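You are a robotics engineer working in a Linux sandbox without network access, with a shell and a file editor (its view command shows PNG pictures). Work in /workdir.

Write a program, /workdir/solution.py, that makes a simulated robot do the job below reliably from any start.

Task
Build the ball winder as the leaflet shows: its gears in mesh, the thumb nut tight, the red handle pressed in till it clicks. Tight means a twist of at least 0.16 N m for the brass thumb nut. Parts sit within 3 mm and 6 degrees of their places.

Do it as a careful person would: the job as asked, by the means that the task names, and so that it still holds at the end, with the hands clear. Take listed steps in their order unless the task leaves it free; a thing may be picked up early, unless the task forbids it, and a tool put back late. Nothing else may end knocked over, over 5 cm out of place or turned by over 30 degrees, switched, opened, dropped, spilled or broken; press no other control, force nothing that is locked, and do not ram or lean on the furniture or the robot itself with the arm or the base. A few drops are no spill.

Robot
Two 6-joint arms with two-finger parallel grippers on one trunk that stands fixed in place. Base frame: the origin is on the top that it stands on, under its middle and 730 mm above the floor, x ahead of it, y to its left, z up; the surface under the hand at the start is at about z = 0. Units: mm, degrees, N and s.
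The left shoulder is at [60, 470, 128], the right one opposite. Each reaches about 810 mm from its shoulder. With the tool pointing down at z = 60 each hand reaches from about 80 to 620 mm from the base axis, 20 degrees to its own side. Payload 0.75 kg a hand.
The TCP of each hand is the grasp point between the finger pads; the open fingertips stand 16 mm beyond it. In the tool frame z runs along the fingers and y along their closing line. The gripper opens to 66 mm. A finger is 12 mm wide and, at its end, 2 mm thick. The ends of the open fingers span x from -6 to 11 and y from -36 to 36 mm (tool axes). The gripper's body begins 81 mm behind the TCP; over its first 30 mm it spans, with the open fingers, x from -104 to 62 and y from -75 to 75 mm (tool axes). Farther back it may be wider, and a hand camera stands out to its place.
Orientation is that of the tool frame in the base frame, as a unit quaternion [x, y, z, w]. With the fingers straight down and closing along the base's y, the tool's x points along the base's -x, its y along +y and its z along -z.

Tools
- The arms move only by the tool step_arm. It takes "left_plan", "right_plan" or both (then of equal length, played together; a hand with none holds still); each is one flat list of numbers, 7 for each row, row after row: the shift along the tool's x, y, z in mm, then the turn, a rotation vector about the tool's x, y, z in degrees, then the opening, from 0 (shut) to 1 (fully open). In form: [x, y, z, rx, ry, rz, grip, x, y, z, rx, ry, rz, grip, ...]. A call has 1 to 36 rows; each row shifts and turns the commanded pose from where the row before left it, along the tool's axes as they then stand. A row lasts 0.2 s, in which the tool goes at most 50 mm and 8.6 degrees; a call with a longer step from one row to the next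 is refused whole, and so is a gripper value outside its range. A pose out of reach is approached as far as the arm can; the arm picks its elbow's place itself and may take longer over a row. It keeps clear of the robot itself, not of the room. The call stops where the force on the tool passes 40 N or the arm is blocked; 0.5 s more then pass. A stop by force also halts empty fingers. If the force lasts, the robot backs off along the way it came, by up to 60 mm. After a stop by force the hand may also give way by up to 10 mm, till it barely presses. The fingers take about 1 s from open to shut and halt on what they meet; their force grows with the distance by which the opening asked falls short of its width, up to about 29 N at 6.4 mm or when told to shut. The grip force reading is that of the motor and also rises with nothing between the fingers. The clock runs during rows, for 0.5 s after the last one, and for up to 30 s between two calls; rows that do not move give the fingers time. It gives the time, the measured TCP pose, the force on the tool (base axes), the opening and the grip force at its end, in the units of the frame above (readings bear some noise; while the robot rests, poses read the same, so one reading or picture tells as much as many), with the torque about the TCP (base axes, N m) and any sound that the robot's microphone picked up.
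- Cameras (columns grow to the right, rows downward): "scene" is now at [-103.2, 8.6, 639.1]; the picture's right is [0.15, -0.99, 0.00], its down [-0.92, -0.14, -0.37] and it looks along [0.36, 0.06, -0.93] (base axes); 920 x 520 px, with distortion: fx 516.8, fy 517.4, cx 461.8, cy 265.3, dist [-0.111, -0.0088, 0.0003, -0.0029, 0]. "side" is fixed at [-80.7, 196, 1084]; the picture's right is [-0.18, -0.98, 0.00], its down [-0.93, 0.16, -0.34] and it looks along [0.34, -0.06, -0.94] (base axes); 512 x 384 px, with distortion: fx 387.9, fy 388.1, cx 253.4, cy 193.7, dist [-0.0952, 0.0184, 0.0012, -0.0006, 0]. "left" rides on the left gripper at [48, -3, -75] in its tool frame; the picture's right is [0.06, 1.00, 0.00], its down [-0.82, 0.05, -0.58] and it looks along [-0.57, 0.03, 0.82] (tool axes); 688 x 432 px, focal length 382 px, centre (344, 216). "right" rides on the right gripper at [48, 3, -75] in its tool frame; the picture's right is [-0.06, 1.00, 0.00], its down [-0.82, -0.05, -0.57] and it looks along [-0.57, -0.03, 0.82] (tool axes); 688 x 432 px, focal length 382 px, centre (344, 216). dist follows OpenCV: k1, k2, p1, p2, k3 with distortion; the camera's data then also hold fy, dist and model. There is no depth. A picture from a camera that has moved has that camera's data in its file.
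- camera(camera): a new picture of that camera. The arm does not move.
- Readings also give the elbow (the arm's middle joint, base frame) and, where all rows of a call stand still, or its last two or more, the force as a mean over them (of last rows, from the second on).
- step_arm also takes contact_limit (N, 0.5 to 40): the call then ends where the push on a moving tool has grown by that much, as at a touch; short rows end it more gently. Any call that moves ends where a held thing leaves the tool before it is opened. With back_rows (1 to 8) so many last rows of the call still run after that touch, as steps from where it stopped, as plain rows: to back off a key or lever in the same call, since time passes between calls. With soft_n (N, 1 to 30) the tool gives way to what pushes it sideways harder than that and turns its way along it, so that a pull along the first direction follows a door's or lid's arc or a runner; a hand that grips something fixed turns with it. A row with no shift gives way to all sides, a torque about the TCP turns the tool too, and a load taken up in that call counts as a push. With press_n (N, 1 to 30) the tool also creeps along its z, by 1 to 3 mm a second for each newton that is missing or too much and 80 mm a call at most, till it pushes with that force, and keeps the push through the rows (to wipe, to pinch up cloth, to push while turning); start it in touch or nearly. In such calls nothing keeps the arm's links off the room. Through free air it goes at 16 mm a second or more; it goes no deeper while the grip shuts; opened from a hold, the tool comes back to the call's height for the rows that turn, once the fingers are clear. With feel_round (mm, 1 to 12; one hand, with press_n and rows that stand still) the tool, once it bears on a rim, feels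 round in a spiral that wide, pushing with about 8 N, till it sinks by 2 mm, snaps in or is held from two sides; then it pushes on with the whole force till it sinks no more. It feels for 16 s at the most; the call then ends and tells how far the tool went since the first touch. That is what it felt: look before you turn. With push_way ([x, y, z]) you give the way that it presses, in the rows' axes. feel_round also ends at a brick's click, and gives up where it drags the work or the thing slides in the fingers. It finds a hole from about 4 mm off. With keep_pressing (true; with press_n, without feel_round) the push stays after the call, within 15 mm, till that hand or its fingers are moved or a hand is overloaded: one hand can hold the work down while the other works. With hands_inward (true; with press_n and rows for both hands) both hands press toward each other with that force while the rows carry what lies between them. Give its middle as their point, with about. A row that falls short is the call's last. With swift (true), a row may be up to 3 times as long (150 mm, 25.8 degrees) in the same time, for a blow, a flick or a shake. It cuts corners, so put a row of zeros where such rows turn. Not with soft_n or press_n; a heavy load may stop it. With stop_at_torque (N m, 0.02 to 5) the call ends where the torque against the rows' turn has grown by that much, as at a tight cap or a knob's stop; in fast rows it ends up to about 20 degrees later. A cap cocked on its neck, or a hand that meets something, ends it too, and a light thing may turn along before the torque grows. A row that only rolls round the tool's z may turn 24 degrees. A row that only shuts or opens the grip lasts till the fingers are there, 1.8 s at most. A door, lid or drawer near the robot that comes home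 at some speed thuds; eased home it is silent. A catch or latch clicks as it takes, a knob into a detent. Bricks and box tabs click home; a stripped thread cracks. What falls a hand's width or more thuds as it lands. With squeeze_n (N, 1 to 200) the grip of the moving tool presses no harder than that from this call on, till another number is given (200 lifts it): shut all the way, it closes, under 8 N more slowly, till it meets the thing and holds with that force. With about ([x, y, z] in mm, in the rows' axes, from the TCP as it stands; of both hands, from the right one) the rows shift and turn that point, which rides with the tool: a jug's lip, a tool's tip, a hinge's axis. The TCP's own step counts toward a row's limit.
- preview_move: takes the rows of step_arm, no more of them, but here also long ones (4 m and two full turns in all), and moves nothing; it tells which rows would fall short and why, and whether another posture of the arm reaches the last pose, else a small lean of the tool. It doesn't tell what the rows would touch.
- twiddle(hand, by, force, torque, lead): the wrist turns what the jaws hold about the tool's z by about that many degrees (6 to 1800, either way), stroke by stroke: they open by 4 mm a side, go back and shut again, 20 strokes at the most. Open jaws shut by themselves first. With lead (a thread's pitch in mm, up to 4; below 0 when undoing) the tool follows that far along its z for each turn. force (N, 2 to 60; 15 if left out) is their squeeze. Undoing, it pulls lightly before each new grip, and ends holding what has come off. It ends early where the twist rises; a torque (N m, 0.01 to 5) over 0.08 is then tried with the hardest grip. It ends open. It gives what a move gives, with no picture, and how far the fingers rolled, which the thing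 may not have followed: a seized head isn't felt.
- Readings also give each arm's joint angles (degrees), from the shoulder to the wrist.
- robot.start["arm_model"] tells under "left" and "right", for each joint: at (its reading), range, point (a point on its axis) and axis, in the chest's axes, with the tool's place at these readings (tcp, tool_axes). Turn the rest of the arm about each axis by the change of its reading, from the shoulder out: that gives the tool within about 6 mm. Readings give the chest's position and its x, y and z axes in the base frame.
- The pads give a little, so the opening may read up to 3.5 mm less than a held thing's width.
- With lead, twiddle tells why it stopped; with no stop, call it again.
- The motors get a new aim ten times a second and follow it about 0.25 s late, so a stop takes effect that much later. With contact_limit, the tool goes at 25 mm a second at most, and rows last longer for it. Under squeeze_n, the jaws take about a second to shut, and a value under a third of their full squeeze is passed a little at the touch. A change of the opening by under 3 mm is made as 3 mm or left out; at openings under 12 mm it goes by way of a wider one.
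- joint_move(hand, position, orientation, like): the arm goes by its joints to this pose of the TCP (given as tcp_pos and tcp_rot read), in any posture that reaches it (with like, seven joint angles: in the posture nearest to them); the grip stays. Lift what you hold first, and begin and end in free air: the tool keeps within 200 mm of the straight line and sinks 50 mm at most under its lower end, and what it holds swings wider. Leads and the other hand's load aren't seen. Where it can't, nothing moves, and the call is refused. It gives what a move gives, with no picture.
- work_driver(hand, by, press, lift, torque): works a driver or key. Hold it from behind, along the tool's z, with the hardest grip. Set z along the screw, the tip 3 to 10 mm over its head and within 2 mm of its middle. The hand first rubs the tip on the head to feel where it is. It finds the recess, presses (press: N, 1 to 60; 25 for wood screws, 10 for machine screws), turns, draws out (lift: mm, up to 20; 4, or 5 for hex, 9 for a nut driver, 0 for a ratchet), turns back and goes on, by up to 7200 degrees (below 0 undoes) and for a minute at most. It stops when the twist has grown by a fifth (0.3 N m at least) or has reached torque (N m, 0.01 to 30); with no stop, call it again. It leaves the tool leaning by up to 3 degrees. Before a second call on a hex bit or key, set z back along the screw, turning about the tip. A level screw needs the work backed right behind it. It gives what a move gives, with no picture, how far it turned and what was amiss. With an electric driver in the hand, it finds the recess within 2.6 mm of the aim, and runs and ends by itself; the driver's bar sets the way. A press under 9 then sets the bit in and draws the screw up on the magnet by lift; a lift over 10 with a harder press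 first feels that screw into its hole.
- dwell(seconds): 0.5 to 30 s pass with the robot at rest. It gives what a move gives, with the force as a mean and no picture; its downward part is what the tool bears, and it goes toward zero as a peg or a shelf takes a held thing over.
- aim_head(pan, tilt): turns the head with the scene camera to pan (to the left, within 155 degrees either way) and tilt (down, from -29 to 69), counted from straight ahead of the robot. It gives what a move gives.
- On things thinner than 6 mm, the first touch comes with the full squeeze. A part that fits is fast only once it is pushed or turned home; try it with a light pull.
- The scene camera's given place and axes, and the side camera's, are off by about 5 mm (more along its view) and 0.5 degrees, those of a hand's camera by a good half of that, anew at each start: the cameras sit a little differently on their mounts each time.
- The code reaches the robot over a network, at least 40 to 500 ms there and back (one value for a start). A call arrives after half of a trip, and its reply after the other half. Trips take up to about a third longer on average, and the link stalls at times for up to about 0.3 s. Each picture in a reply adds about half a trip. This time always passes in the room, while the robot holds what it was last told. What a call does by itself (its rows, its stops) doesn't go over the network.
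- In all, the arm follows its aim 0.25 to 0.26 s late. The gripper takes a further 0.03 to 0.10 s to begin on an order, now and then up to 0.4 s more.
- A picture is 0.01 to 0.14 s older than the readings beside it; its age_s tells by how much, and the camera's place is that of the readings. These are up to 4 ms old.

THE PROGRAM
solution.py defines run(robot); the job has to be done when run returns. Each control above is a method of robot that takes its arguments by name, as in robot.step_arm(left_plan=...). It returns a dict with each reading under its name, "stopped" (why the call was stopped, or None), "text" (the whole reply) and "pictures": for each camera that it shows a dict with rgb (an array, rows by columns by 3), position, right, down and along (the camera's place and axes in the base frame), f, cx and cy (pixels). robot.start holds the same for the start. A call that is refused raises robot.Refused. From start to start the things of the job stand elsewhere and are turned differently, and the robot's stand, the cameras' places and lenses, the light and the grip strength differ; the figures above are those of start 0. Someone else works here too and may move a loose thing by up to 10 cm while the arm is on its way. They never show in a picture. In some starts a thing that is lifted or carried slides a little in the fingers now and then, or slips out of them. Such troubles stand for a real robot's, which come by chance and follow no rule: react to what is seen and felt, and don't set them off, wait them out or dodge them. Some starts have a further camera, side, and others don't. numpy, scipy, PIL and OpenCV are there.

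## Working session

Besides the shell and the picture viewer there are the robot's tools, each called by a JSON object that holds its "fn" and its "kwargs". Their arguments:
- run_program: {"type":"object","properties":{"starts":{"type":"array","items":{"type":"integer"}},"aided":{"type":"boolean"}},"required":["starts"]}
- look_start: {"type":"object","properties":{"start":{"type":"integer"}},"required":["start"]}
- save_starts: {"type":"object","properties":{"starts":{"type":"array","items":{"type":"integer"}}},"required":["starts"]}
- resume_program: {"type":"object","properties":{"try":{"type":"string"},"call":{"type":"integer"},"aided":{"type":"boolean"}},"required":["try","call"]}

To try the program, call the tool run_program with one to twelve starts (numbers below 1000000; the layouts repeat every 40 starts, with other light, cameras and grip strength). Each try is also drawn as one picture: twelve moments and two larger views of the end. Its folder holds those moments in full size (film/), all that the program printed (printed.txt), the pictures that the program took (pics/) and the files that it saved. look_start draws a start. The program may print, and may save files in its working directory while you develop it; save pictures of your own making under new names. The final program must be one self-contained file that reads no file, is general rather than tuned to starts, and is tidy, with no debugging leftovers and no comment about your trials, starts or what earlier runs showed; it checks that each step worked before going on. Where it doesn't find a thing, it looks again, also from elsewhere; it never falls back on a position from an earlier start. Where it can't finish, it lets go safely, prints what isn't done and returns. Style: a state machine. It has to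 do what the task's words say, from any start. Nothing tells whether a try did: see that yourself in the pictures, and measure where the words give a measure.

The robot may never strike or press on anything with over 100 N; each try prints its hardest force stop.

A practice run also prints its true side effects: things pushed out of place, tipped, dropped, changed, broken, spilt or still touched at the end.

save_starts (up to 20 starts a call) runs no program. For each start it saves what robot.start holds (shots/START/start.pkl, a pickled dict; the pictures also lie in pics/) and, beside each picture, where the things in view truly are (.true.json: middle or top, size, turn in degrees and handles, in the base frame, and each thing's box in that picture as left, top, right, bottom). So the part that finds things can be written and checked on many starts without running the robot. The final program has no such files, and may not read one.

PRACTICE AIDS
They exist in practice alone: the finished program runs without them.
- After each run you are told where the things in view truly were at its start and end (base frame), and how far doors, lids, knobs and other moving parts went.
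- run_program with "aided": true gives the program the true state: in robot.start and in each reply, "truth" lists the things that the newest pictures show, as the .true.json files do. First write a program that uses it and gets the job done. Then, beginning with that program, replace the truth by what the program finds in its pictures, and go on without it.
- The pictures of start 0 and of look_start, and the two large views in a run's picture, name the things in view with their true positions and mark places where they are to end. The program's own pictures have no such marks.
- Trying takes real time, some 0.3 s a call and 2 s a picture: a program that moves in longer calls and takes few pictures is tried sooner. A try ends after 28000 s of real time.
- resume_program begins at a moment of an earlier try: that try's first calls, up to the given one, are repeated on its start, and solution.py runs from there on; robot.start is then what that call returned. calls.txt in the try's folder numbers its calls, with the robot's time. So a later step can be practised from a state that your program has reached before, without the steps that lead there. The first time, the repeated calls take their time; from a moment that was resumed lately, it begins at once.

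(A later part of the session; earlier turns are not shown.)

```bash
cd /workdir && cat src/i_job.py
```

```text
# ---------------------------------------------------------------- the job

HEAD_VIEWS = ((0, 67), (14, 62), (-14, 62))
MOST_SETBACKS, MOST_GRASPS = 9, 12
# The turns at which a gear is tried, which together span more than one of its teeth.
MESH_TURNS = {GEAR: (0, 0), SPINDLE: np.arange(-20, 25, 4), WHEEL: (0, 1.5, -1.5, 3, -3, 4.5, -4.5, 6)}


class Job:
    """The state machine: each state is a method that does one step and returns the next state."""

    def __init__(self, robot):
        self.bench = Bench(robot)
        self.todo = list(PARTS)
        self.setbacks = self.grasps = 0
        self.calibrated = []
        self.grasp = self.seat = self.nut_height = None

    @property
    def part(self):
        return self.todo[0]

    @property
    def hand(self):
        return self.grasp.hand

    @property
    def height(self):
        """How far the held part's foot is above its seat."""
        return (self.hand.pose @ self.hand.held)[2, 3] - self.seat[2, 3]

    @property
    def clicked(self):
        return "snap" in self.bench.heard or "click" in self.bench.heard

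    def run(self, state=None):
        state = state or self.find_winder
        while state:
            try:
                state = state()
            except Setback as setback:
                print(f"Setback: {setback}.")
                self.setbacks += 1
                state = self.recover if self.setbacks <= MOST_SETBACKS and self.bench.placed else self.give_up

    # -- finding out where things are

    def find_winder(self):
        bench = self.bench
        for hand in bench.hands:
            x, _, z = hand.read[:3, 3]
            hand.glide(shifted(hand.read, (min(240 - x, 0), 0, max(250 - z, 0))), bench.parking(hand))
        for pan, tilt in HEAD_VIEWS:
            bench.call("aim_head", pan=pan, tilt=tilt)
            kit = find_kit(Shot(bench.picture("scene")))
            if kit is not None:
                bench.kit, bench.placed = kit, True
                return self.survey
        raise Setback("the winder's base does not show")

    def survey(self):
        """Looks from the head for all the parts that are still to be fitted."""
        bench = self.bench
        for hand in bench.hands:
            bench.park(hand)
        for part in self.todo:
            bench.poses.pop(part, None)
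        for pan, tilt in HEAD_VIEWS:
            shot = bench.overview(pan, tilt)
            grey = None if shot is None else mat_grey(shot, FIXTURES + bench.standing())
            if grey is not None:
                for part in self.todo:
                    if part not in bench.poses:
                        self.locate(part, shot, grey)
            if self.part in bench.poses:
                return self.search if self.setbacks else self.choose
        return self.search

    def locate(self, part, shot, grey, near=None, least=0.4):
        """Notes where a part is if the picture shows it this well, and tells whether it does."""
        bench = self.bench
        mounts = [GUIDE_STAND] * (part is GUIDE) + mounts_of(bench, part) * (part is self.part and self.grasps > 0)
        seen = find_part(part, shot, grey, FIXTURES + bench.standing(but=part), near, mounts)
        if seen.quality > least:
            bench.poses[part] = seen.pose
        return seen.quality > least

    def search(self):
        """Looks for the next part with the hands' cameras: where it seemed to be, then all over the board."""
        bench, part = self.bench, self.part
        near = carry(bench.poses[part], part.middle) if part in bench.poses else None
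        views = [] if near is None else list(views_of(bench, near))[:3]
        views = views[self.setbacks % 2:] + views[:self.setbacks % 2]
        for y in (230, 80, -80, -230):
            views += [next(views_of(bench, np.array([x, y, 0.0])), None) for x in (-30, 70, 170)]
        for hand, view in filter(None, views):
            bench.park(bench.other(hand))
            self.calibrate(hand)
            hand.opening = FULL_OPENING
            bench.travel(hand, view)
            shot = hand.look()
            if self.locate(part, shot, hand.grey, near, 0.45):
                return self.choose
        raise Setback(f"the {part.name} is nowhere to be seen")

    def choose(self):
        """Picks the hand and the grasp for the next part."""
        self.grasps += 1
        if self.grasps > MOST_GRASPS:
            return self.give_up
        bench, part = self.bench, self.part
        self.grasp = plan_grasp(bench, part)
        bench.park(bench.other(self.hand))
        self.calibrate(self.hand)
        return self.approach

    def calibrate(self, hand):
        """Teaches a hand, from three views of the base, where it and its camera truly are."""
        if hand in self.calibrated:
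            return
        level, mounts = 165 if SPINDLE in self.todo else 190, []
        hand.opening = FULL_OPENING
        for x, y, yaw in ((0, 75, -80), (0, 30, -10), (20, 10, -140)):
            self.bench.travel(hand, hand_pose((x, hand.sense * y, level), hand.sense * yaw))
            if not mounts or mounts[-1].quality < 0.5:
                mounts.append(hand.find_mount())
                hand.mount = max(mounts, key=lambda sighting: sighting.quality).pose
            hand.look()
        self.calibrated.append(hand)

    def inspect(self, hand, part):
        """Looks at the small gear or the wheel from near by, to know how its teeth and its hole stand."""
        bench, solids = self.bench, self.bench.standing(but=part) + POSTS
        if part is GEAR:
            views = [hand_pose((0, WHEEL_Y + 10, 125), 90), hand_pose((0, WHEEL_Y + 35, 125), 90, 15)]
        else:
            views = [hand_pose((0, WHEEL_Y, 150) - 32 * heading(yaw), yaw) for yaw in (-90 * hand.sense, 0, -150 * hand.sense)]
        for view in views:
            if hand.joints_for(view) is None:
                continue
            bench.travel(hand, view)
            shot = hand.look()
            seen = match_near(part, mounts_of(bench, part)[:3], shot, solids, 2, (0.7, 0.7, 0.5, 0.5, 0.5, 8))
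            if part is WHEEL and seen.quality > 0.35:
                seen = find_crank_hole(seen.pose, shot, solids)
            if seen.quality > 0.25:
                bench.poses[part] = seen.pose
                return True
        return False

    # -- taking a part

    def approach(self):
        """Comes down over the part in two steps, looking at it at each."""
        bench, hand, part = self.bench, self.hand, self.part
        for distance in (80 if part is GUIDE else 55, 22):
            hand.opening, before = self.grasp.opening, self.grasp
            if distance > 22:
                bench.travel(hand, backed(before.pose, distance))
            else:
                hand.glide(backed(before.pose, distance))
                hand.settle(backed(before.pose, distance), across=2, along=4, tries=2)
            shot, pose = hand.look(), bench.poses[part]
            solids = FIXTURES + bench.standing(but=part)
            seen = match_again(part, pose, [], shot, solids, 6, doubt_at_rest(part, pose))
            bench.poses[part] = seen.pose
            if seen.quality < 0.55 and not self.locate(part, shot, hand.grey, pose[:3, 3]) and seen.quality < 0.4:
                raise Setback(f"the {part.name} is not where it was")
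            self.grasp = plan_grasp(bench, part, before)
            change = twist_of(inverse(before.pose) @ self.grasp.pose)
            if self.hand is not hand or np.linalg.norm(change[:3]) > distance / 2 or np.linalg.norm(change[3:]) > distance:
                hand.back_off(max(55 - distance, 10))
                return self.choose
        return self.take

    def take(self):
        bench, hand, part = self.bench, self.hand, self.part
        hand.opening = self.grasp.opening
        hand.glide(backed(self.grasp.pose, 22))
        if hand.glide(self.grasp.pose, step=8):
            raise Setback(f"the fingers met something at the {part.name}")
        hand.settle(self.grasp.pose, across=1.2, along=1.6)
        pose = bench.poses[part]
        self.close(self.grasp, pose)
        del bench.poses[part]
        if is_mounted(bench, part, pose):
            self.seat = frame(seat_of(bench, part), bearing(pose[:3, 0]) * UP)
            return self.fitting
        hand.glide(shifted(hand.pose, 30 * UP), step=12)
        self.check_load(hand)
        return self.route

    def close(self, grasp, pose):
        hand = grasp.hand
        hand.open(0)
        if not -5 < hand.width - grasp.hold.width < 3:
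            raise Setback(f"the fingers missed the {self.part.name}")
        hand.load, hand.held = self.part, inverse(hand.pose) @ pose
        hand.held[1, 3] -= carry(hand.held, grasp.hold.z * UP)[1]

    def check_load(self, hand):
        """Measures how the part lies in the fingers, in which it may have slid or turned."""
        part = hand.load
        if not hand.holds:
            raise Setback(f"the {part.name} slipped out")
        shot, pinch = hand.look(), carry(hand.held, self.grasp.hold.z * UP)
        turned = [hand.pose @ frame(pinch, (0, angle, 0)) @ shifted(hand.held, -pinch) for angle in (-25, -12, 12, 25)]
        seen = match_again(part, hand.pose @ hand.held, turned, shot, FIXTURES + self.bench.standing(), 6,
                           (2, 0.7, 2, 1.5, 4, 4), hand.pose[:3, :3])
        if seen.quality < (0.2 if part is GUIDE else 0.3):
            raise Setback(f"the {part.name} does not show in the fingers")
        hand.held = inverse(hand.pose) @ seen.pose
        return shot

    def route(self):
        """Decides whether the held part goes to its seat, to the other hand or back on the mat."""
        bench, hand, part = self.bench, self.hand, self.part
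        if self.grasp.hold is not TOP_HOLDS[part]:
            passes = takeovers(part, hand.held)[0][0] < 30 and seat_costs(bench, part)[bench.other(hand)] < RELAY
            return self.hand_over if passes else self.set_down
        self.seat, cost = plan_seat(bench, hand, part, hand.held)
        return self.align if cost < RELAY else self.set_down

    def hand_over(self):
        bench, giver, part = self.bench, self.hand, self.part
        self.calibrate(bench.other(giver))
        bench.park(bench.other(giver))
        offer, grasp = plan_meeting(bench, giver)
        taker, seen_as = grasp.hand, inverse(offer @ giver.held) @ grasp.pose
        bench.travel(giver, offer)
        self.check_load(giver)
        pose, taker.opening = giver.pose @ giver.held, grasp.opening
        bench.travel(taker, backed(pose @ seen_as, 70))
        for distance in (45, 22):
            taker.glide(backed(pose @ seen_as, distance))
            taker.settle(backed(pose @ seen_as, distance), across=2, along=4, tries=2)
            pose, quality = match_near(part, [pose], taker.look(), bench.beside(taker), 12, (4, 4, 4, 3, 3, 3))
            if quality < 0.35 or not giver.holds:
                raise Setback(f"the {taker.side} hand does not see the {part.name}")
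        taker.glide(pose @ seen_as, step=8)
        taker.settle(pose @ seen_as, across=1.0, along=2)
        self.close(grasp, pose)
        self.grasp, giver.load = grasp, None
        giver.open(giver.width + CLEAR_OPENING + 6)
        giver.back_off(60)
        giver.glide(shifted(giver.pose, (0, 70 * giver.sense, 0)))
        bench.park(giver)
        self.check_load(taker)
        return self.route

    def set_down(self):
        bench, hand = self.bench, self.hand
        tool = plan_rest(bench, hand)
        bench.travel(hand, shifted(tool, 25 * UP))
        hand.glide(shifted(tool, -UP), step=8)
        hand.settle(shifted(tool, -UP), across=3, along=2, tries=2)
        self.let_go()
        return self.survey

    def let_go(self):
        hand, part = self.hand, self.part
        self.bench.poses[part], hand.load = hand.pose @ hand.held, None
        hand.open(hand.width + CLEAR_OPENING)
        hand.back_off(75 if part is GUIDE else 45)

    # -- fitting a part

    @property
    def fitting(self):
        return {NUT: self.screw, HANDLE: self.press, GUIDE: self.press}.get(self.part, self.lower)

    def tool_at(self, height, turn=0.0):
        return self.seat @ frame(height * UP, turn * UP) @ inverse(self.hand.held)

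    def align(self):
        """Brings the part's foot just over its post or hole."""
        bench, hand, rise = self.bench, self.hand, SEATS[self.part].rise
        if self.part is WHEEL:
            self.seat = meshed(self.seat, bench.poses[GEAR])
        bench.travel(hand, self.tool_at(rise + 18))
        self.follow_hole(self.check_load(hand))
        hand.glide(self.tool_at(rise + 6), step=8)
        self.follow_hole(self.check_load(hand))
        hand.settle(self.tool_at(rise + 4), hand.held[:3, 3], across=0.7, along=3)
        return self.enter

    def follow_hole(self, shot):
        """Keeps the handle's seat on the wheel's hole, which turns with the wheel."""
        if self.part is not HANDLE:
            return
        bench, solids = self.bench, self.bench.standing(but=WHEEL) + self.bench.loads()
        pose = bench.poses[WHEEL]
        guesses = [pose @ frame(turn=angle * UP) for angle in (0, -4, 4)]
        seen = match_near(WHEEL, guesses, shot, solids, 2, (1, 1, 0.5, 0.5, 0.5, 4))
        if seen.quality > 0.4:
            bench.poses[WHEEL] = find_crank_hole(seen.pose, shot, solids).pose
            self.seat[:3, 3] = seat_of(bench, HANDLE)

    def enter(self):
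        """Starts the part on its post or in its hole, feeling for it where it bears on the rim."""
        hand, rise = self.hand, SEATS[self.part].rise
        self.bench.heard = ""
        hand.glide(self.tool_at(rise - 6), step=3)
        for _ in range(0 if self.part is NUT else 3):
            if self.height > rise - 3:
                hand.glide(self.tool_at(self.height - 3), step=1.5)
        self.check_load(hand)
        if self.height > rise - 2.5:
            hand.push(6, feel_round=min(4 + 3 * self.setbacks, 10))
            self.check_load(hand)
        if self.height > rise - 2.5 or not is_mounted(self.bench, self.part, hand.pose @ hand.held):
            raise Setback(f"the {self.part.name} does not go in")
        return self.fitting

    def lower(self):
        """Lets a gear down its post; where its teeth land on its neighbour's, it is lifted and turned a little."""
        hand = self.hand
        hand.glide(self.tool_at(min(self.height, WHEEL_FACE + 2), MESH_TURNS[self.part][0]), step=6)
        for turn in MESH_TURNS[self.part]:
            hand.glide(self.tool_at(self.height - 6.5, turn), step=4)
            for wiggle in (2.5, -2.5):
                if self.height > WHEEL_FACE - 1.7:
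                    hand.glide(self.tool_at(self.height, turn + wiggle))
            if self.height < WHEEL_FACE - 1.7:
                break
            hand.glide(self.tool_at(self.height + 5, turn), step=4)
            hand.glide(self.tool_at(WHEEL_FACE + 2, turn))
        else:
            raise Setback(f"the {self.part.name} does not mesh")
        for _ in range(2):
            if self.height > 1:
                hand.glide(self.tool_at(-1.5, turn), step=6)
        self.check_load(hand)
        if self.height > 4:
            raise Setback(f"the {self.part.name} does not go down its post")
        return self.release

    def screw(self):
        """Runs the nut down, stroke by stroke, until it bears."""
        hand, self.nut_height = self.hand, self.height
        if tilt_of(hand.pose) > 4 or np.linalg.norm(hand.held[:2, 3]) > 2.5:
            self.regrip()
        for stroke in range(24):
            angle = room_to_roll(self.bench, hand, 1)
            stopped = hand.roll(angle, 8 if self.nut_height < 3.5 else 20, stop_at_torque=0.12)
            bears = stopped or hand.value("torque")[2] > 0.17
            self.regrip(None if bears or stroke % 3 == 0 else angle)
            if bears and self.nut_height < 3.5:
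                return self.tighten
        raise Setback("the thumb nut does not run down")

    def regrip(self, turned=None):
        """Lets the nut go, turns the hand back and takes it again: as much lower as it was turned, or where it shows."""
        bench, hand = self.bench, self.hand
        hand.load = None
        hand.open(self.grasp.hold.width + 12)
        hand.roll(room_to_roll(bench, hand, -1), 22)
        if turned is None:
            pose = shifted(self.seat, self.nut_height * UP)
            seen = match_again(NUT, pose, [], hand.look(), FIXTURES + bench.standing(), 4, (0.5, 0.5, 3, 1, 1, 1))
            if seen.quality < 0.25:
                raise Setback("the thumb nut does not show on its post")
            self.nut_height = seen.pose[2, 3] - self.seat[2, 3]
        else:
            self.nut_height = max(self.nut_height - NUT_PITCH * turned / 360, 0)
        pose = frame(self.seat[:3, 3] + self.nut_height * UP)
        tool = grasp_pose(pose, self.grasp.hold, bearing(-hand.pose[:3, 0]), 0)
        hand.settle(shifted(tool, -0.5 * UP), across=1.3, along=2, tries=4)
        self.close(self.grasp, pose)

    def tighten(self):
        """Twists the nut in small steps until the wrist feels enough, its own friction allowed for."""
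        hand, best = self.hand, 0.0
        for _ in range(4):
            for _ in range(12):
                hand.roll(5, 2.6)
                best = max(best, hand.value("torque")[2])
                if best > TIGHT_TWIST + 0.17:
                    return self.release
            self.regrip()
        if best < TIGHT_TWIST + 0.09:
            raise Setback("the thumb nut does not come tight")
        return self.release

    def press(self):
        """Pushes the guide home, or the handle until it clicks."""
        hand, part = self.hand, self.part
        hand.glide(self.tool_at(0), step=4)
        for force in (10, 16, 22, 28, 30):
            if self.clicked or (part is GUIDE and force > 10 and self.height < 1):
                break
            hand.push(force, 8, push_way=(-hand.pose[2, :3]).tolist())
        hand.push(1, 6)
        if part is HANDLE and not self.clicked and self.setbacks < 3:
            self.let_go()
            raise Setback("the handle did not click")
        return self.release

    def release(self):
        self.let_go()
        return self.verify

    def verify(self):
        """Looks whether the part stayed in its seat, and notes what the next part needs."""
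        bench, hand, part = self.bench, self.hand, self.part
        solids, pose = FIXTURES + POSTS + bench.standing(but=part), bench.poses[part]
        seen = match_again(part, pose, [shifted(pose, 12 * UP)], hand.look(), solids, 4, (1, 1, 4, 2, 2, 4))
        proud = part is not NUT and seen.pose[2, 3] > self.seat[2, 3] + 6
        if seen.quality < 0.25 or proud or not is_mounted(bench, part, seen.pose):
            raise Setback(f"the {part.name} is not in its seat")
        bench.poses[part] = frame(self.seat[:3, 3], bearing(seen.pose[:3, 0]) * UP)
        del self.todo[0]
        self.setbacks = self.grasps = 0
        if part in (SPINDLE, NUT):
            self.inspect(hand, GEAR if part is SPINDLE else WHEEL)
        return self.survey if self.todo else self.finish

    # -- setbacks and ends

    def recover(self):
        """Frees the hands; a part that is still held is tried again, or set down to be taken anew."""
        bench = self.bench
        for hand in bench.hands:
            if not hand.holds:
                hand.load = None
                if not bench.parked(hand):
                    hand.open(max(hand.opening, hand.width + NARROW_OPENING))
                    hand.back_off(45)
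        if not any(hand.load for hand in bench.hands):
            return self.survey if self.todo else self.finish
        hand, part = self.hand, self.part
        pose = hand.pose @ hand.held
        if part is NUT and is_mounted(bench, part, pose):
            self.let_go()
            return self.survey
        above = pose[:3, 3] - seat_of(bench, part)
        if np.hypot(above[0], above[1]) < 15:
            hand.glide(shifted(hand.pose, max(SEATS[part].rise + 18 - above[2], 0) * UP), step=8)
        bench.park(bench.other(hand))
        if self.setbacks % 3 == 0 and self.grasp.hold not in (TOP_HOLDS[HANDLE], TOP_HOLDS[GUIDE]):
            return self.set_down
        self.check_load(hand)
        return self.route

    def give_up(self):
        """Puts down what is held, takes the hands away and tells what is left undone."""
        for hand in self.bench.hands:
            with suppress(Setback):
                if hand.holds:
                    self.let_go() if is_mounted(self.bench, self.part, hand.pose @ hand.held) else self.set_down()
            with suppress(Setback):
                hand.open(max(hand.opening, hand.width + NARROW_OPENING))
                self.bench.park(hand)
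        print("Not done:", ", ".join(part.name for part in self.todo) or "taking the hands away")

    def finish(self):
        for hand in self.bench.hands:
            self.bench.park(hand)
        print("The ball winder is built.")


def meshed(wheel, gear):
    """The wheel's pose turned by less than half a tooth so that its teeth fall between the gear's."""
    towards = bearing(gear[:3, 3] - wheel[:3, 3])
    tooth = (bearing(gear[:3, 0]) - towards - 180) * GEAR.teeth / 360
    spin = towards + (0.5 - tooth) * 360 / WHEEL.teeth
    return wheel @ frame(turn=wrap(spin - bearing(wheel[:3, 0]), 360 / WHEEL.teeth) * UP)


def run(robot):
    Job(robot).run()
```

```bash
cd /workdir && cat dev/base.py dev/dbg.py dev/show.py dev/sum.sh dev/tr.sh dev/ed.py; ls runs
```

```text
import numpy as np, cv2, pickle, sys, json, glob, time, os
from scipy.optimize import least_squares
np.set_printoptions(precision=2,suppress=True,linewidth=200)
sys.path.insert(0,'/workdir/dev')
from mont import mont
from crop import crop
for _f in sorted(glob.glob('/workdir/src/*.py')): exec(compile(open(_f).read(),_f,'exec'))
def tcp(r,h):
    T=np.eye(4); T[:3,:3]=Rotation.from_quat(r[h+'_tcp_rot']).as_matrix(); T[:3,3]=r[h+'_tcp_pos']; return T
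def draw(rgb,shot,outl,col=(0,255,0),s=1,rad=14):
    im=rgb
    uv=shot.project(outl[:,:3])
    for u,v in uv:
        if -50<u<2000 and -50<v<2000: cv2.circle(im,(int(((u+.5)*s-.5)*16),int(((v+.5)*s-.5)*16)),rad,col,-1,cv2.LINE_AA,4)
    return im
def big(rgb,s=1,gamma=.75):
    return cv2.resize((255*(rgb/255.)**gamma).astype(np.uint8),None,fx=s,fy=s,interpolation=cv2.INTER_CUBIC)
def start(i): return pickle.load(open(f'/workdir/shots/{i}/start.pkl','rb'))
def truth(i): return {x['name']:x for f in glob.glob(f'/workdir/shots/{i}/pics/*.true.json') for x in json.load(open(f))['things']}
TN={'small gear':'small gear','crank wheel':'crank wheel','thumb nut':'brass thumb nut','spindle':'yarn spindle','handle':'crank handle','yarn guide':'yarn guide'}
# instrumentation for development runs (exec'd after the sources)
import traceback, functools
LOG=[]; PICS=[]; _tf=open('trace.txt','w'); NCALL=[0]; CHECK={}; T0=time.time(); DEPTH=[0]
def say(*a): print(*a,file=_tf,flush=True)
_call=Bench.call; _pic=Bench.picture; _look=Hand.look
def call(self,name,**k):
    r=_call(self,name,**k); NCALL[0]+=1
    LOG.append((name,k,{a:b for a,b in r.items() if a not in('pictures',)},NCALL[0]))
    extra=[l for l in r['text'].split('\n') if not l.startswith(('t:','left_','right_','left joints','right joints','chest','head','truth'))]
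    if extra or r['stopped']: say(f'   [{NCALL[0]} t={r["t"]}]',name,{a:b for a,b in k.items() if 'plan' not in a},' / '.join(extra)[:400])
    return r
def picture(self,cam):
    r=self.robot.camera(camera=cam); NCALL[0]+=1; p=r['pictures'][cam]
    PICS.append(dict(cam=cam,pic=p,r={a:b for a,b in self.reading.items() if a not in('pictures','text')},truth=r.get('truth'),call=NCALL[0],poses={q.name:T for q,T in self.poses.items()},kit=self.kit,fits=[])); return p
def look(self):
    before=self.pose; s=_look(self); PICS[-1].update(pose=s.pose,mount=self.mount,anchored=s.anchored,load=self.load and self.load.name,held=self.held,tool=self.pose,blocked=s.blocked)
    d=twist_of(inverse(before)@self.pose)
    say(f'   [{NCALL[0]}] pic {len(PICS)-1} {self.side[0]} {"" if s.anchored else "LOOSE"} d={np.linalg.norm(d[:3]):.1f}/{np.linalg.norm(d[3:]):.1f} at',self.pose[:3,3].round(1),'w',self.width); return s
_over=Bench.overview
def overview(self,*a,**k):
    s=_over(self,*a,**k)
    if s is not None: PICS[-1]['pose']=s.pose
    say(f'   [{NCALL[0]}] pic {len(PICS)-1} overview',s is not None); return s
Bench.call=call; Bench.picture=picture; Hand.look=look; Bench.overview=overview
def note(part,s,tag=''):
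    if s.pose is None: say('     ',tag,part.name,'none'); return
    PICS[-1]['fits'].append((part.name,s.pose,s.quality))
    say('     ',tag,part.name,'q%.2f'%s.quality,s.pose[:3,3].round(1),'tilt %.1f'%angle_between(s.pose[:3,2],UP),'yaw %.1f'%bearing(s.pose[:3,0]))
def _noting(name,partof):
    f=globals()[name]
    def g(*a,**k):
        DEPTH[0]+=1
        try: s=f(*a,**k)
        finally: DEPTH[0]-=1
        if not DEPTH[0]: note(partof(a),s,name[:9])
        return s
    globals()[name]=g
_noting('match_near',lambda a:a[0]); _noting('match_again',lambda a:a[0]); _noting('find_part',lambda a:a[0]); _noting('find_crank_hole',lambda a:WHEEL)
_glide=Hand.glide; VERBOSE=[False]
def glide(self,*t,**k):
    s=_glide(self,*t,**k)
    if VERBOSE[0] or STATE[0] in('enter','lower','press','mesh'):
        pt=self.held[:3,3] if self.load else np.zeros(3)
        say(f'   [{NCALL[0]}] glide to',carry(t[-1],pt).round(1),'miss',(carry(self.pose,pt)-carry(t[-1],pt)).round(1),(t[-1][:3,:3]@turn_of(inverse(t[-1])@self.pose)).round(1),'F',self.value('force'))
    return s
Hand.glide=glide
_roll=Hand.roll
def roll(self,a,*x,**k):
    s=_roll(self,a,*x,**k)
    if a>0 or a>-100: say(f'   [{NCALL[0]}] roll {a:.0f} Tz',self.value('torque')[2],'j6',self.joints[5].round(),'F',self.value('force'))
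    return s
Hand.roll=roll
_push=Hand.push
def push(self,*x,**k):
    _push(self,*x,**k); say(f'   [{NCALL[0]}] push',x,k,'tcp',self.pose[:3,3].round(1),'tilt %.1f'%tilt_of(self.pose),'F',self.value('force'),'T',self.value('torque'))
Hand.push=push
_settle=Hand.settle
def settle(self,T,point=(0,0,0),**k):
    n=NCALL[0]; ok=_settle(self,T,point,**k); off=inverse(T)@self.pose
    say(f'   [{NCALL[0]}] settle {NCALL[0]-n}x',ok,(carry(off,point)-point).round(1)); return ok
Hand.settle=settle
STATE=['']
def freeze(job):
    def enc(v):
        if isinstance(v,Part): return ('@part',v.name)
        if isinstance(v,Hand): return ('@hand',v.side)
        if isinstance(v,Hold): return ('@hold',tuple(v))
        if isinstance(v,Grasp): return ('@grasp',[enc(x) for x in v])
        if isinstance(v,list): return [enc(x) for x in v]
        if isinstance(v,dict): return ('@dict',[(enc(a),enc(b)) for a,b in v.items()])
        return v
    b=job.bench
    return pickle.dumps(dict(job=enc({k:v for k,v in vars(job).items() if k!='bench'}),kit=b.kit,poses=enc(b.poses),start=START[0],
        hands=[(enc({k:v for k,v in vars(h).items() if k not in('bench','chain','drift')}),{k:v for k,v in vars(h.drift).items() if k!='chain'}) for h in b.hands]))
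def thaw(job,blob):
    b=job.bench; d=pickle.loads(blob); holds=list(TOP_HOLDS.values())+sum(SIDE_HOLDS.values(),[])
    def dec(v):
        if isinstance(v,tuple) and len(v)==2 and isinstance(v[0],str):
            if v[0]=='@part': return [p for p in PARTS if p.name==v[1]][0]
            if v[0]=='@hand': return getattr(b,v[1])
            if v[0]=='@hold': return min(holds,key=lambda h:np.abs(np.array(h)-v[1]).sum())
            if v[0]=='@grasp': return Grasp(*[dec(x) for x in v[1]])
            if v[0]=='@dict': return {dec(a):dec(c) for a,c in v[1]}
        if isinstance(v,list): return [dec(x) for x in v]
        return v
    vars(job).update(dec(d['job'])); b.kit=d['kit']; b.placed=True; b.poses=dec(d['poses'])
    for h,(a,c) in zip(b.hands,d['hands']): vars(h).update(dec(a)); vars(h.drift).update(c)
START=[None]; STOP=[None]
def _state(name):
    f=getattr(Job,name)
    @functools.wraps(f)
    def g(self):
        if STOP[0] and STOP[0](self,name): raise KeyboardInterrupt
        STATE[0]=name; CHECK[(NCALL[0],name)]=freeze(self)
        say(f'== {name} [{NCALL[0]}] t={self.bench.reading["t"]} real={time.time()-T0:.0f}',self.todo[0].name if self.todo else '',self.grasp.hand.side if self.grasp else '')
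        try: return f(self)
        except Setback as e: say('   SETBACK',e); raise
    setattr(Job,name,g)
import inspect
for _n,_f in list(vars(Job).items()):
    if inspect.isfunction(_f) and not _n.startswith('_') and _n not in('run','let_go','regrip') and _f.__code__.co_argcount==1: _state(_n)
def save():
    for p in PICS: p['pic']=dict(p['pic'],rgb=cv2.imencode('.png',p['pic']['rgb'])[1]); p.pop('blocked',None)
    pickle.dump(dict(log=LOG,pics=PICS,check=CHECK),open('log.pkl','wb'))
def dev_run(robot,resume=None,then=None):
    try:
        if resume:
            run_,call_,name=resume; blob=pickle.load(open(glob.glob(f'/workdir/runs/{run_}*/log.pkl')[0],'rb'))['check'][(call_,name)]
            START[0]=pickle.loads(blob)['start']
            class R:
                start=START[0]; Refused=robot.Refused
                def camera(s,camera): return dict(pictures={camera:START[0]['pictures'][camera]})
            job=Job(R()); job.bench.robot=robot; job.bench.reading=robot.start; thaw(job,blob); NCALL[0]=call_; del PICS[:]
            if then: then(job)
            else: job.run(getattr(job,name))
        else:
            START[0]=dict(robot.start,pictures={k:dict(v,rgb=v['rgb'][:8,:8]) for k,v in robot.start['pictures'].items()})
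            Job(robot).run()
    except KeyboardInterrupt: pass
    except Exception: say(traceback.format_exc()); print(traceback.format_exc()[-600:])
    finally: save()
exec(open('/workdir/dev/base.py').read())
run=sorted(glob.glob(f'/workdir/runs/{sys.argv[1]}*'))[-1]
P=pickle.load(open(run+'/log.pkl','rb'))['pics']; BY={p.name:p for p in PARTS}; ims=[]; idx=list(eval(sys.argv[2]))
for i in idx:
    v=P[i]; v['pic']['rgb']=cv2.imdecode(v['pic']['rgb'],1) if v['pic']['rgb'].ndim<3 else v['pic']['rgb']; S=Shot(v['pic']); im=big(v['pic']['rgb'])
    if 'pose' in v:
        S.pose=v['pose']; back=inverse(S.pose)
        if v['cam']!='scene': S.blocked=finger_cover(S,v['mount'],v['r'][v['cam']+'_grip_width'])
        sol=[s for n,T,q in v['fits'] for s in placed(T,BY[n].solids)]+[s for n,T in v['poses'].items() for s in placed(T,BY[n].solids)]
        e=moved(back,kit_edges(S.pose[:3,3],sol)); draw(im,S,e[S.sees(e[:,:3])],(255,0,255))
        for n,T,q in v['fits']:
            e=moved(back@T,part_edges(BY[n],S.pose[:3,3],T,FIXTURES)); draw(im,S,e[S.sees(e[:,:3])])
    ims.append(im if v['cam']!='scene' else cv2.resize(im,(688,389),interpolation=cv2.INTER_AREA))
mont(ims,int(sys.argv[3]) if len(sys.argv)>3 else 3,float(sys.argv[4]) if len(sys.argv)>4 else 1.0,labels=[f"{i} {P[i]['cam']}" for i in idx])
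#!/bin/bash
# sum.sh RUN : one line of states per try
for d in /workdir/runs/$1*; do echo "# $(basename $d) $(grep '^==' $d/trace.txt | tail -1)"; 
awk '/^==/{ if($2=="choose"){printf "\n  %s%s:",$6,$3} else if($2!="route"&&$2!="release"&&$2!="survey"&&$2!="find_winder") printf " %s",substr($2,1,4) substr($3,2,length($3)-2)} /SETBACK/{sub(/ *SETBACK/,""); printf " !!%s!!",$0} /LOOSE/{printf "~"} /heard/{n=split($0,a,"heard: "); printf " <%s>",a[2]} /Traceback/{printf " CRASH"} END{print ""}' $d/trace.txt; done
#!/bin/bash
# tr.sh RUNPREFIX [from-pattern] : compact trace
f=$(ls -d /workdir/runs/$1* | tail -1)/trace.txt
sed -n "/${2:-.}/,\$p" $f | sed 's/match_nea //; s/match_aga //; s/; the commanded pose is now the measured one//; s/  */ /g; s/\[ /[/g' | cut -c1-${3:-200}
def sub(p,a,b):
    p='/workdir/'+p; s=open(p).read(); assert s.count(a)==1,(p,a,s.count(a)); open(p,'w').write(s.replace(a,b))
def between(p,a,b,new):
    p='/workdir/'+p; s=open(p).read(); assert s.count(a)==1,(p,a,s.count(a)); i=s.index(a); j=s.index(b,i+1) if b else len(s); open(p,'w').write(s[:i]+new+s[j:])
003_start0
004_start0
005_start0
006_start1
006_start2
006_start3
007_start10
008_start0
009_start0
010_start0
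011_start0
012_start0
013_start0
014_start0
015_start0
015_start1
015_start2
015_start3
016_start1
016_start2
016_start3
016_start4
```

```bash
cd /workdir && dev/sum.sh 016; dev/tr.sh 016_start4 "== survey \[4" 170 | head -120
```

```text
# 016_start1 == finish [300] t=563.4 real=700  left

  small[7]: appr14 take18 alig25 ente32 lowe34 veri40
  spindle[43]: appr43 take47 alig52 ente56 lowe58 veri79
  crank[82]: appr89~~ take93~ alig100 ente110 lowe112 veri118
  thumb[121]: appr121 take125~ alig130 ente138 scre140~~ tigh210 veri216
  handle[226]: appr226 take230 hand237 alig256 ente266~ pres269 <snap> veri275
  yarn[278]: appr278 take283 alig288 ente292~ pres294 veri299 fini300
# 016_start2 == give_up [431] t=896.8 real=1254 handle right

  small[7]: appr14~ take18~ alig29 ente37 lowe39 veri45
  spindle[48]: appr48 take52 alig59 ente63 lowe65 veri71
  crank[74]: appr81 take85~ alig90 ente95 lowe97 veri103
  thumb[106]: appr106 take110 alig121 ente125 scre127~ tigh193 veri198
  handle[203]: appr203~~ take209 hand220 alig234 ente244~ !! the handle does not go in!! reco251~ alig252 ente262~ !! the handle does not go in!! reco269~ set_270 sear276
  handle[278]: appr278 take282 hand290 alig306~~ ente316~~ !! the handle does not go in!! reco323 alig325 ente331~ !! the handle does not go in!! reco338 alig340 ente346 !! the handle does not go in!! reco353 alig355 ente360 !! the handle does not go in!! reco367 alig369 ente374 !! the handle does not go in!! reco381 alig383 ente389 pres391 veri400~ !! the handle is not in its seat!! reco401 sear405
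  handle[407]: appr408~
  handle[411]: appr412~ !! the handle is not where it was!! reco414 sear418~~
  handle[424]: appr425~
  handle[428]: appr429~ !! the handle is not where it was!! give431
# 016_start3 == finish [312] t=546.2 real=715  left

  small[7]: appr14 take19 alig25 ente35 lowe37 veri43
  spindle[46]: appr46 take50 alig56 ente66 lowe68 veri74
  crank[77]: appr84 take88 alig94 ente99 lowe101 veri108
  thumb[111]: appr111 take115 alig124 ente129 scre131~~ tigh196 veri200
  handle[210]: appr210 take214 hand219 !! the right hand does not see the handle!! reco224 hand228 alig242 ente248 pres255 <snap> veri261
  yarn[264]: appr264 take269 alig275~ ente280~ !! the yarn guide does not go in!! reco287 alig289~ ente299~~ pres306 veri311 fini312
# 016_start4 == finish [379] t=757.6 real=941  left

  small[7]: appr14~~ take19~ alig24 ente33 lowe35 veri41
  spindle[44]: appr51
  spindle[54]: appr54 take58 set_64
  spindle[70]: appr70 take74 !! the fingers missed the spindle!! reco78 sear82
  spindle[93]: appr94 take98 hand106 !! the spindle does not show in the fingers!! reco108 !! the spindle does not show in the fingers!! reco109 set_109 sear116
  spindle[120]: appr120 take124 hand133~ alig150 ente157 lowe160 veri166
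  crank[169]: appr169 take173 alig179 ente184 lowe186 veri192
  thumb[195]: appr195 take200 alig206 ente212 scre214~ tigh278 veri285
  handle[290]: appr290 take294~ hand300 alig317 ente325 pres328 <snap> veri333 !! the handle is not in its seat!! reco334 sear338
  handle[340]: appr340 take344 pres348 veri352
  yarn[355]: appr355 take359 alig365~~ ente371~ pres373 veri378 fini379
== survey [42] t=58.7 real=75 spindle right
 [44] pic 16 overview True
 find_part spindle q0.71 [-35.2 245.7 8.5] tilt 0.1 yaw 0.1
 find_part crank wheel q0.78 [-64.9 -237.3 8.7] tilt 0.1 yaw -1.0
 find_part thumb nut q0.89 [114.1 124. 8.9] tilt 0.0 yaw 0.0
 find_part handle q0.86 [188. 109.6 2.6] tilt 82.3 yaw -6.1
 find_part yarn guide q0.92 [105.4 245.1 11. ] tilt 0.6 yaw -0.6
== choose [44] t=63.6 real=84 spindle right
 [47] pic 18 l d=9.9/1.6 at [-9. 82.1 169.1] w 66.0
 [49] pic 19 l d=1.9/1.3 at [0.8 31.3 165.2] w 66.0
 [51] pic 20 l d=1.1/0.3 at [21.2 11.1 164.6] w 66.0
== approach [51] t=84.0 real=99 spindle left
 [53] pic 21 l d=0.8/0.1 at [-35. 243. 171.8] w 60.0
 spindle q0.16 [-35.6 246. 8.4] tilt 0.1 yaw 0.2
 find_part spindle q0.43 [34.1 196.6 61.6] tilt 106.8 yaw 85.7
== choose [54] t=101.0 real=121 spindle left
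== approach [54] t=101.0 real=124 spindle left
 [56] pic 22 l d=0.7/0.2 at [-13.2 224.6 107. ] w 56.0
 spindle q0.72 [34.8 196.3 60.3] tilt 106.6 yaw 85.6
 [57] settle 0x True [-0.7 0.8 0.2]
 [58] pic 23 l d=0.7/0.2 at [-13.8 225.9 67.1] w 56.0
 spindle q0.66 [34.9 196.2 60.5] tilt 107.0 yaw 86.0
== take [58] t=109.0 real=133 spindle left
 [61] settle 1x True [-0.4 -0.4 -0.7]
 [64] pic 24 l d=0.1/0.0 at [-16.4 228.5 70.3] w 33.3
 spindle q0.55 [33. 197.6 83.7] tilt 106.7 yaw 85.5
== route [64] t=116.5 real=143 spindle left
== set_down [64] t=116.5 real=143 spindle left
 [66] settle 0x True [-1.3 -0.2 -1.4]
== survey [68] t=128.4 real=158 spindle left
 [70] pic 25 overview True
 find_part spindle q0.50 [160.9 9. 59.2] tilt 106.1 yaw -48.5
 find_part crank wheel q0.77 [-64.9 -237.3 8.7] tilt 0.1 yaw -1.0
 find_part thumb nut q0.93 [114.1 123.9 9. ] tilt 0.0 yaw 0.0
 find_part handle q0.85 [187.7 109.6 3.1] tilt 82.8 yaw -6.5
 find_part yarn guide q0.94 [105.4 245.1 11. ] tilt 0.6 yaw -0.6
== choose [70] t=133.9 real=180 spindle left
== approach [70] t=133.9 real=181 spindle right
 [72] pic 26 r d=0.7/0.1 at [114. -29.7 94.3] w 55.7
 spindle q0.59 [161.2 9.4 58.4] tilt 106.1 yaw -48.6
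 [73] settle 0x True [0.5 0. 0.9]
 [74] pic 27 r d=0.3/0.1 at [123.7 -34.6 65.1] w 55.7
 spindle q0.63 [161.1 9.7 57.4] tilt 105.2 yaw -48.1
== take [74] t=157.1 real=196 spindle right
 [77] settle 1x True [-0.2 0.7 1.2]
 SETBACK the fingers missed the spindle
== recover [78] t=162.5 real=204 spindle right
== survey [80] t=165.2 real=208 spindle right
 [82] pic 28 overview True
 find_part spindle q0.51 [162.6 10.5 58.6] tilt 106.1 yaw -48.9
 find_part crank wheel q0.78 [-64.9 -237.3 8.7] tilt 0.1 yaw 11.0
 find_part thumb nut q0.93 [114.1 123.9 8.9] tilt 0.0 yaw 0.0
 find_part handle q0.84 [186.5 109.4 4.6] tilt 84.6 yaw -6.6
 find_part yarn guide q0.94 [105.4 245.1 11.1] tilt 0.6 yaw -0.6
== search [82] t=169.9 real=229 spindle right
 [84] pic 29 r d=0.5/0.1 at [129.5 -35.1 129.2] w 65.9
 find_part spindle q0.41 [161.8 11.1 59. ] tilt 106.0 yaw -56.7
 [86] pic 30 r d=0.1/0.0 at [115.8 -30.1 127.2] w 65.9
 find_part spindle q0.24 [216. -36.1 0.2] tilt 0.1 yaw 0.0
 [88] pic 31 r d=0.5/0.1 at [124.6 -39.9 129.2] w 65.9
 find_part spindle q0.34 [262. -44.2 -0. ] tilt 0.0 yaw -0.0
 [91] pic 32 l d=0.2/0.2 at [-37.1 238.5 133.5] w 66.0
 find_part spindle q0.34 [109.3 -78.8 10.2] tilt 12.6 yaw -0.9
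 [93] pic 33 l d=0.6/0.1 at [64.4 238.2 130.8] w 66.0
 find_part spindle q0.48 [162.6 9.5 58.9] tilt 106.0 yaw -57.4
== choose [93] t=239.2 real=302 spindle right
== approach [94] t=250.0 real=308 spindle right
 [96] pic 34 r d=0.1/0.0 at [123. -29.9 95.1] w 55.9
 spindle q0.60 [162.2 11.2 58. ] tilt 106.1 yaw -57.0
 [97] settle 0x True [-1.5 0.5 -1.7]
 [98] pic 35 r d=0.0/0.0 at [125.1 -30.8 67.5] w 55.9
 spindle q0.63 [162.3 11.2 57.3] tilt 105.3 yaw -56.3
== take [98] t=256.1 real=318 spindle right
 [103] settle 3x True [0.4 -0.1 0.1]
 [106] pic 36 r d=0.1/0.0 at [125.7 -32.3 72.1] w 33.3
 spindle q0.70 [164.3 11.9 85.1] tilt 106.1 yaw -57.2
== route [106] t=264.6 real=330 spindle right
== hand_over [106] t=264.6 real=330 spindle right
 [108] pic 37 r d=1.1/0.4 at [73.7 -41.7 217.6] w 33.3
 spindle q0.17 [103.4 -67.1 171.9] tilt 44.4 yaw -90.0
 SETBACK the spindle does not show in the fingers
== recover [108] t=271.1 real=338 spindle right
 [109] pic 38 r d=0.2/0.0 at [73.8 -41.6 217.7] w 33.3
 spindle q0.21 [103.6 -67. 172.2] tilt 44.5 yaw -90.0
 SETBACK the spindle does not show in the fingers
== recover [109] t=271.1 real=339 spindle right
== set_down [109] t=271.1 real=339 spindle right
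 [112] settle 1x True [0.3 0.2 -0.6]
== survey [114] t=281.2 real=353 spindle right
 [116] pic 39 overview True
 find_part spindle q0.60 [112. -202.7 57.2] tilt 105.4 yaw 0.4
 find_part crank wheel q0.79 [-64.9 -237.3 8.7] tilt 0.1 yaw -1.0
 find_part thumb nut q0.85 [114. 123.9 9. ] tilt 0.0 yaw 0.0
 find_part handle q0.85 [186.4 109.3 4.4] tilt 84.4 yaw -6.5
 find_part yarn guide q0.94 [105.4 245.1 11.1] tilt 0.6 yaw -0.5
== search [116] t=288.5 real=376 spindle right
 [118] pic 40 r d=0.7/0.2 at [117.2 -151.3 129.1] w 66.0
 find_part spindle q0.40 [110.1 -202.9 58.5] tilt 105.6 yaw -0.8
 [120] pic 41 r d=0.6/0.1 at [100.6 -147.7 126.3] w 66.0
 find_part spindle q0.46 [110.4 -202. 59.3] tilt 106.1 yaw -0.6
== choose [120] t=325.8 real=409 spindle right
== approach [120] t=325.8 real=410 spindle right
 [122] pic 42 r d=0.3/0.1 at [112.5 -139.1 104.5] w 56.0
 spindle q0.57 [110.1 -202. 58.5] tilt 106.0 yaw -0.7
 [123] settle 0x True [0.4 0.2 1.1]
 [124] pic 43 r d=0.3/0.1 at [110.3 -140.9 65.3] w 56.0
 spindle q0.48 [110. -202.1 58.8] tilt 106.0 yaw -0.8
 find_part spindle q0.15 [204.8 -133.9 5.1] tilt 13.9 yaw 0.1
== take [124] t=337.2 real=422 spindle right
 [130] settle 4x True [-0.3 -0.8 -0.2]
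 [133] pic 44 r d=0.1/0.0 at [112.3 -140.2 73. ] w 33.3
 spindle q0.34 [111.2 -202.1 87. ] tilt 105.7 yaw -1.2
== route [133] t=350.5 real=433 spindle right
== hand_over [133] t=350.5 real=433 spindle right
 [135] pic 45 r LOOSE d=0.0/0.0 at [77.1 -38.2 217.7] w 33.3
 spindle q0.39 [54.4 -86.7 183.4] tilt 60.1 yaw -19.8
 [137] settle 0x True [-0.1 -1.8 -1.2]
 [138] pic 46 l d=1.1/0.2 at [111.9 33.4 262.2] w 66.0
 spindle q0.79 [53.9 -86.3 184.3] tilt 60.2 yaw -20.2
 [140] settle 1x True [0.3 1.5 1.1]
```

```bash
cd /workdir && ls runs/016_start4 runs/016_start4/film; cat runs/016_start4/printed.txt; ls start0 start0/pics
```

```text
runs/016_start4:
calls.txt
film
film.png
log.pkl
pics
printed.txt
solution.py
trace.txt

runs/016_start4/film:
00_0s.png
01_33s.png
02_55s.png
03_106s.png
04_134s.png
05_225s.png
06_289s.png
07_399s.png
08_457s.png
09_617s.png
10_693s.png
11_767s.png
Setback: the fingers missed the spindle.
Setback: the spindle does not show in the fingers.
Setback: the spindle does not show in the fingers.
Setback: the handle is not in its seat.
The ball winder is built.
start0:
pics

start0/pics:
000_left.json
000_left.png
000_right.json
000_right.png
000_scene.json
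000_scene.png
000_side.json
000_side.png
```

```bash
cd /workdir && python dev/show.py 016_start4 "[23,24,27,35,36,37,43,44,45]" 3 0.8
```

```text
(no output)
```

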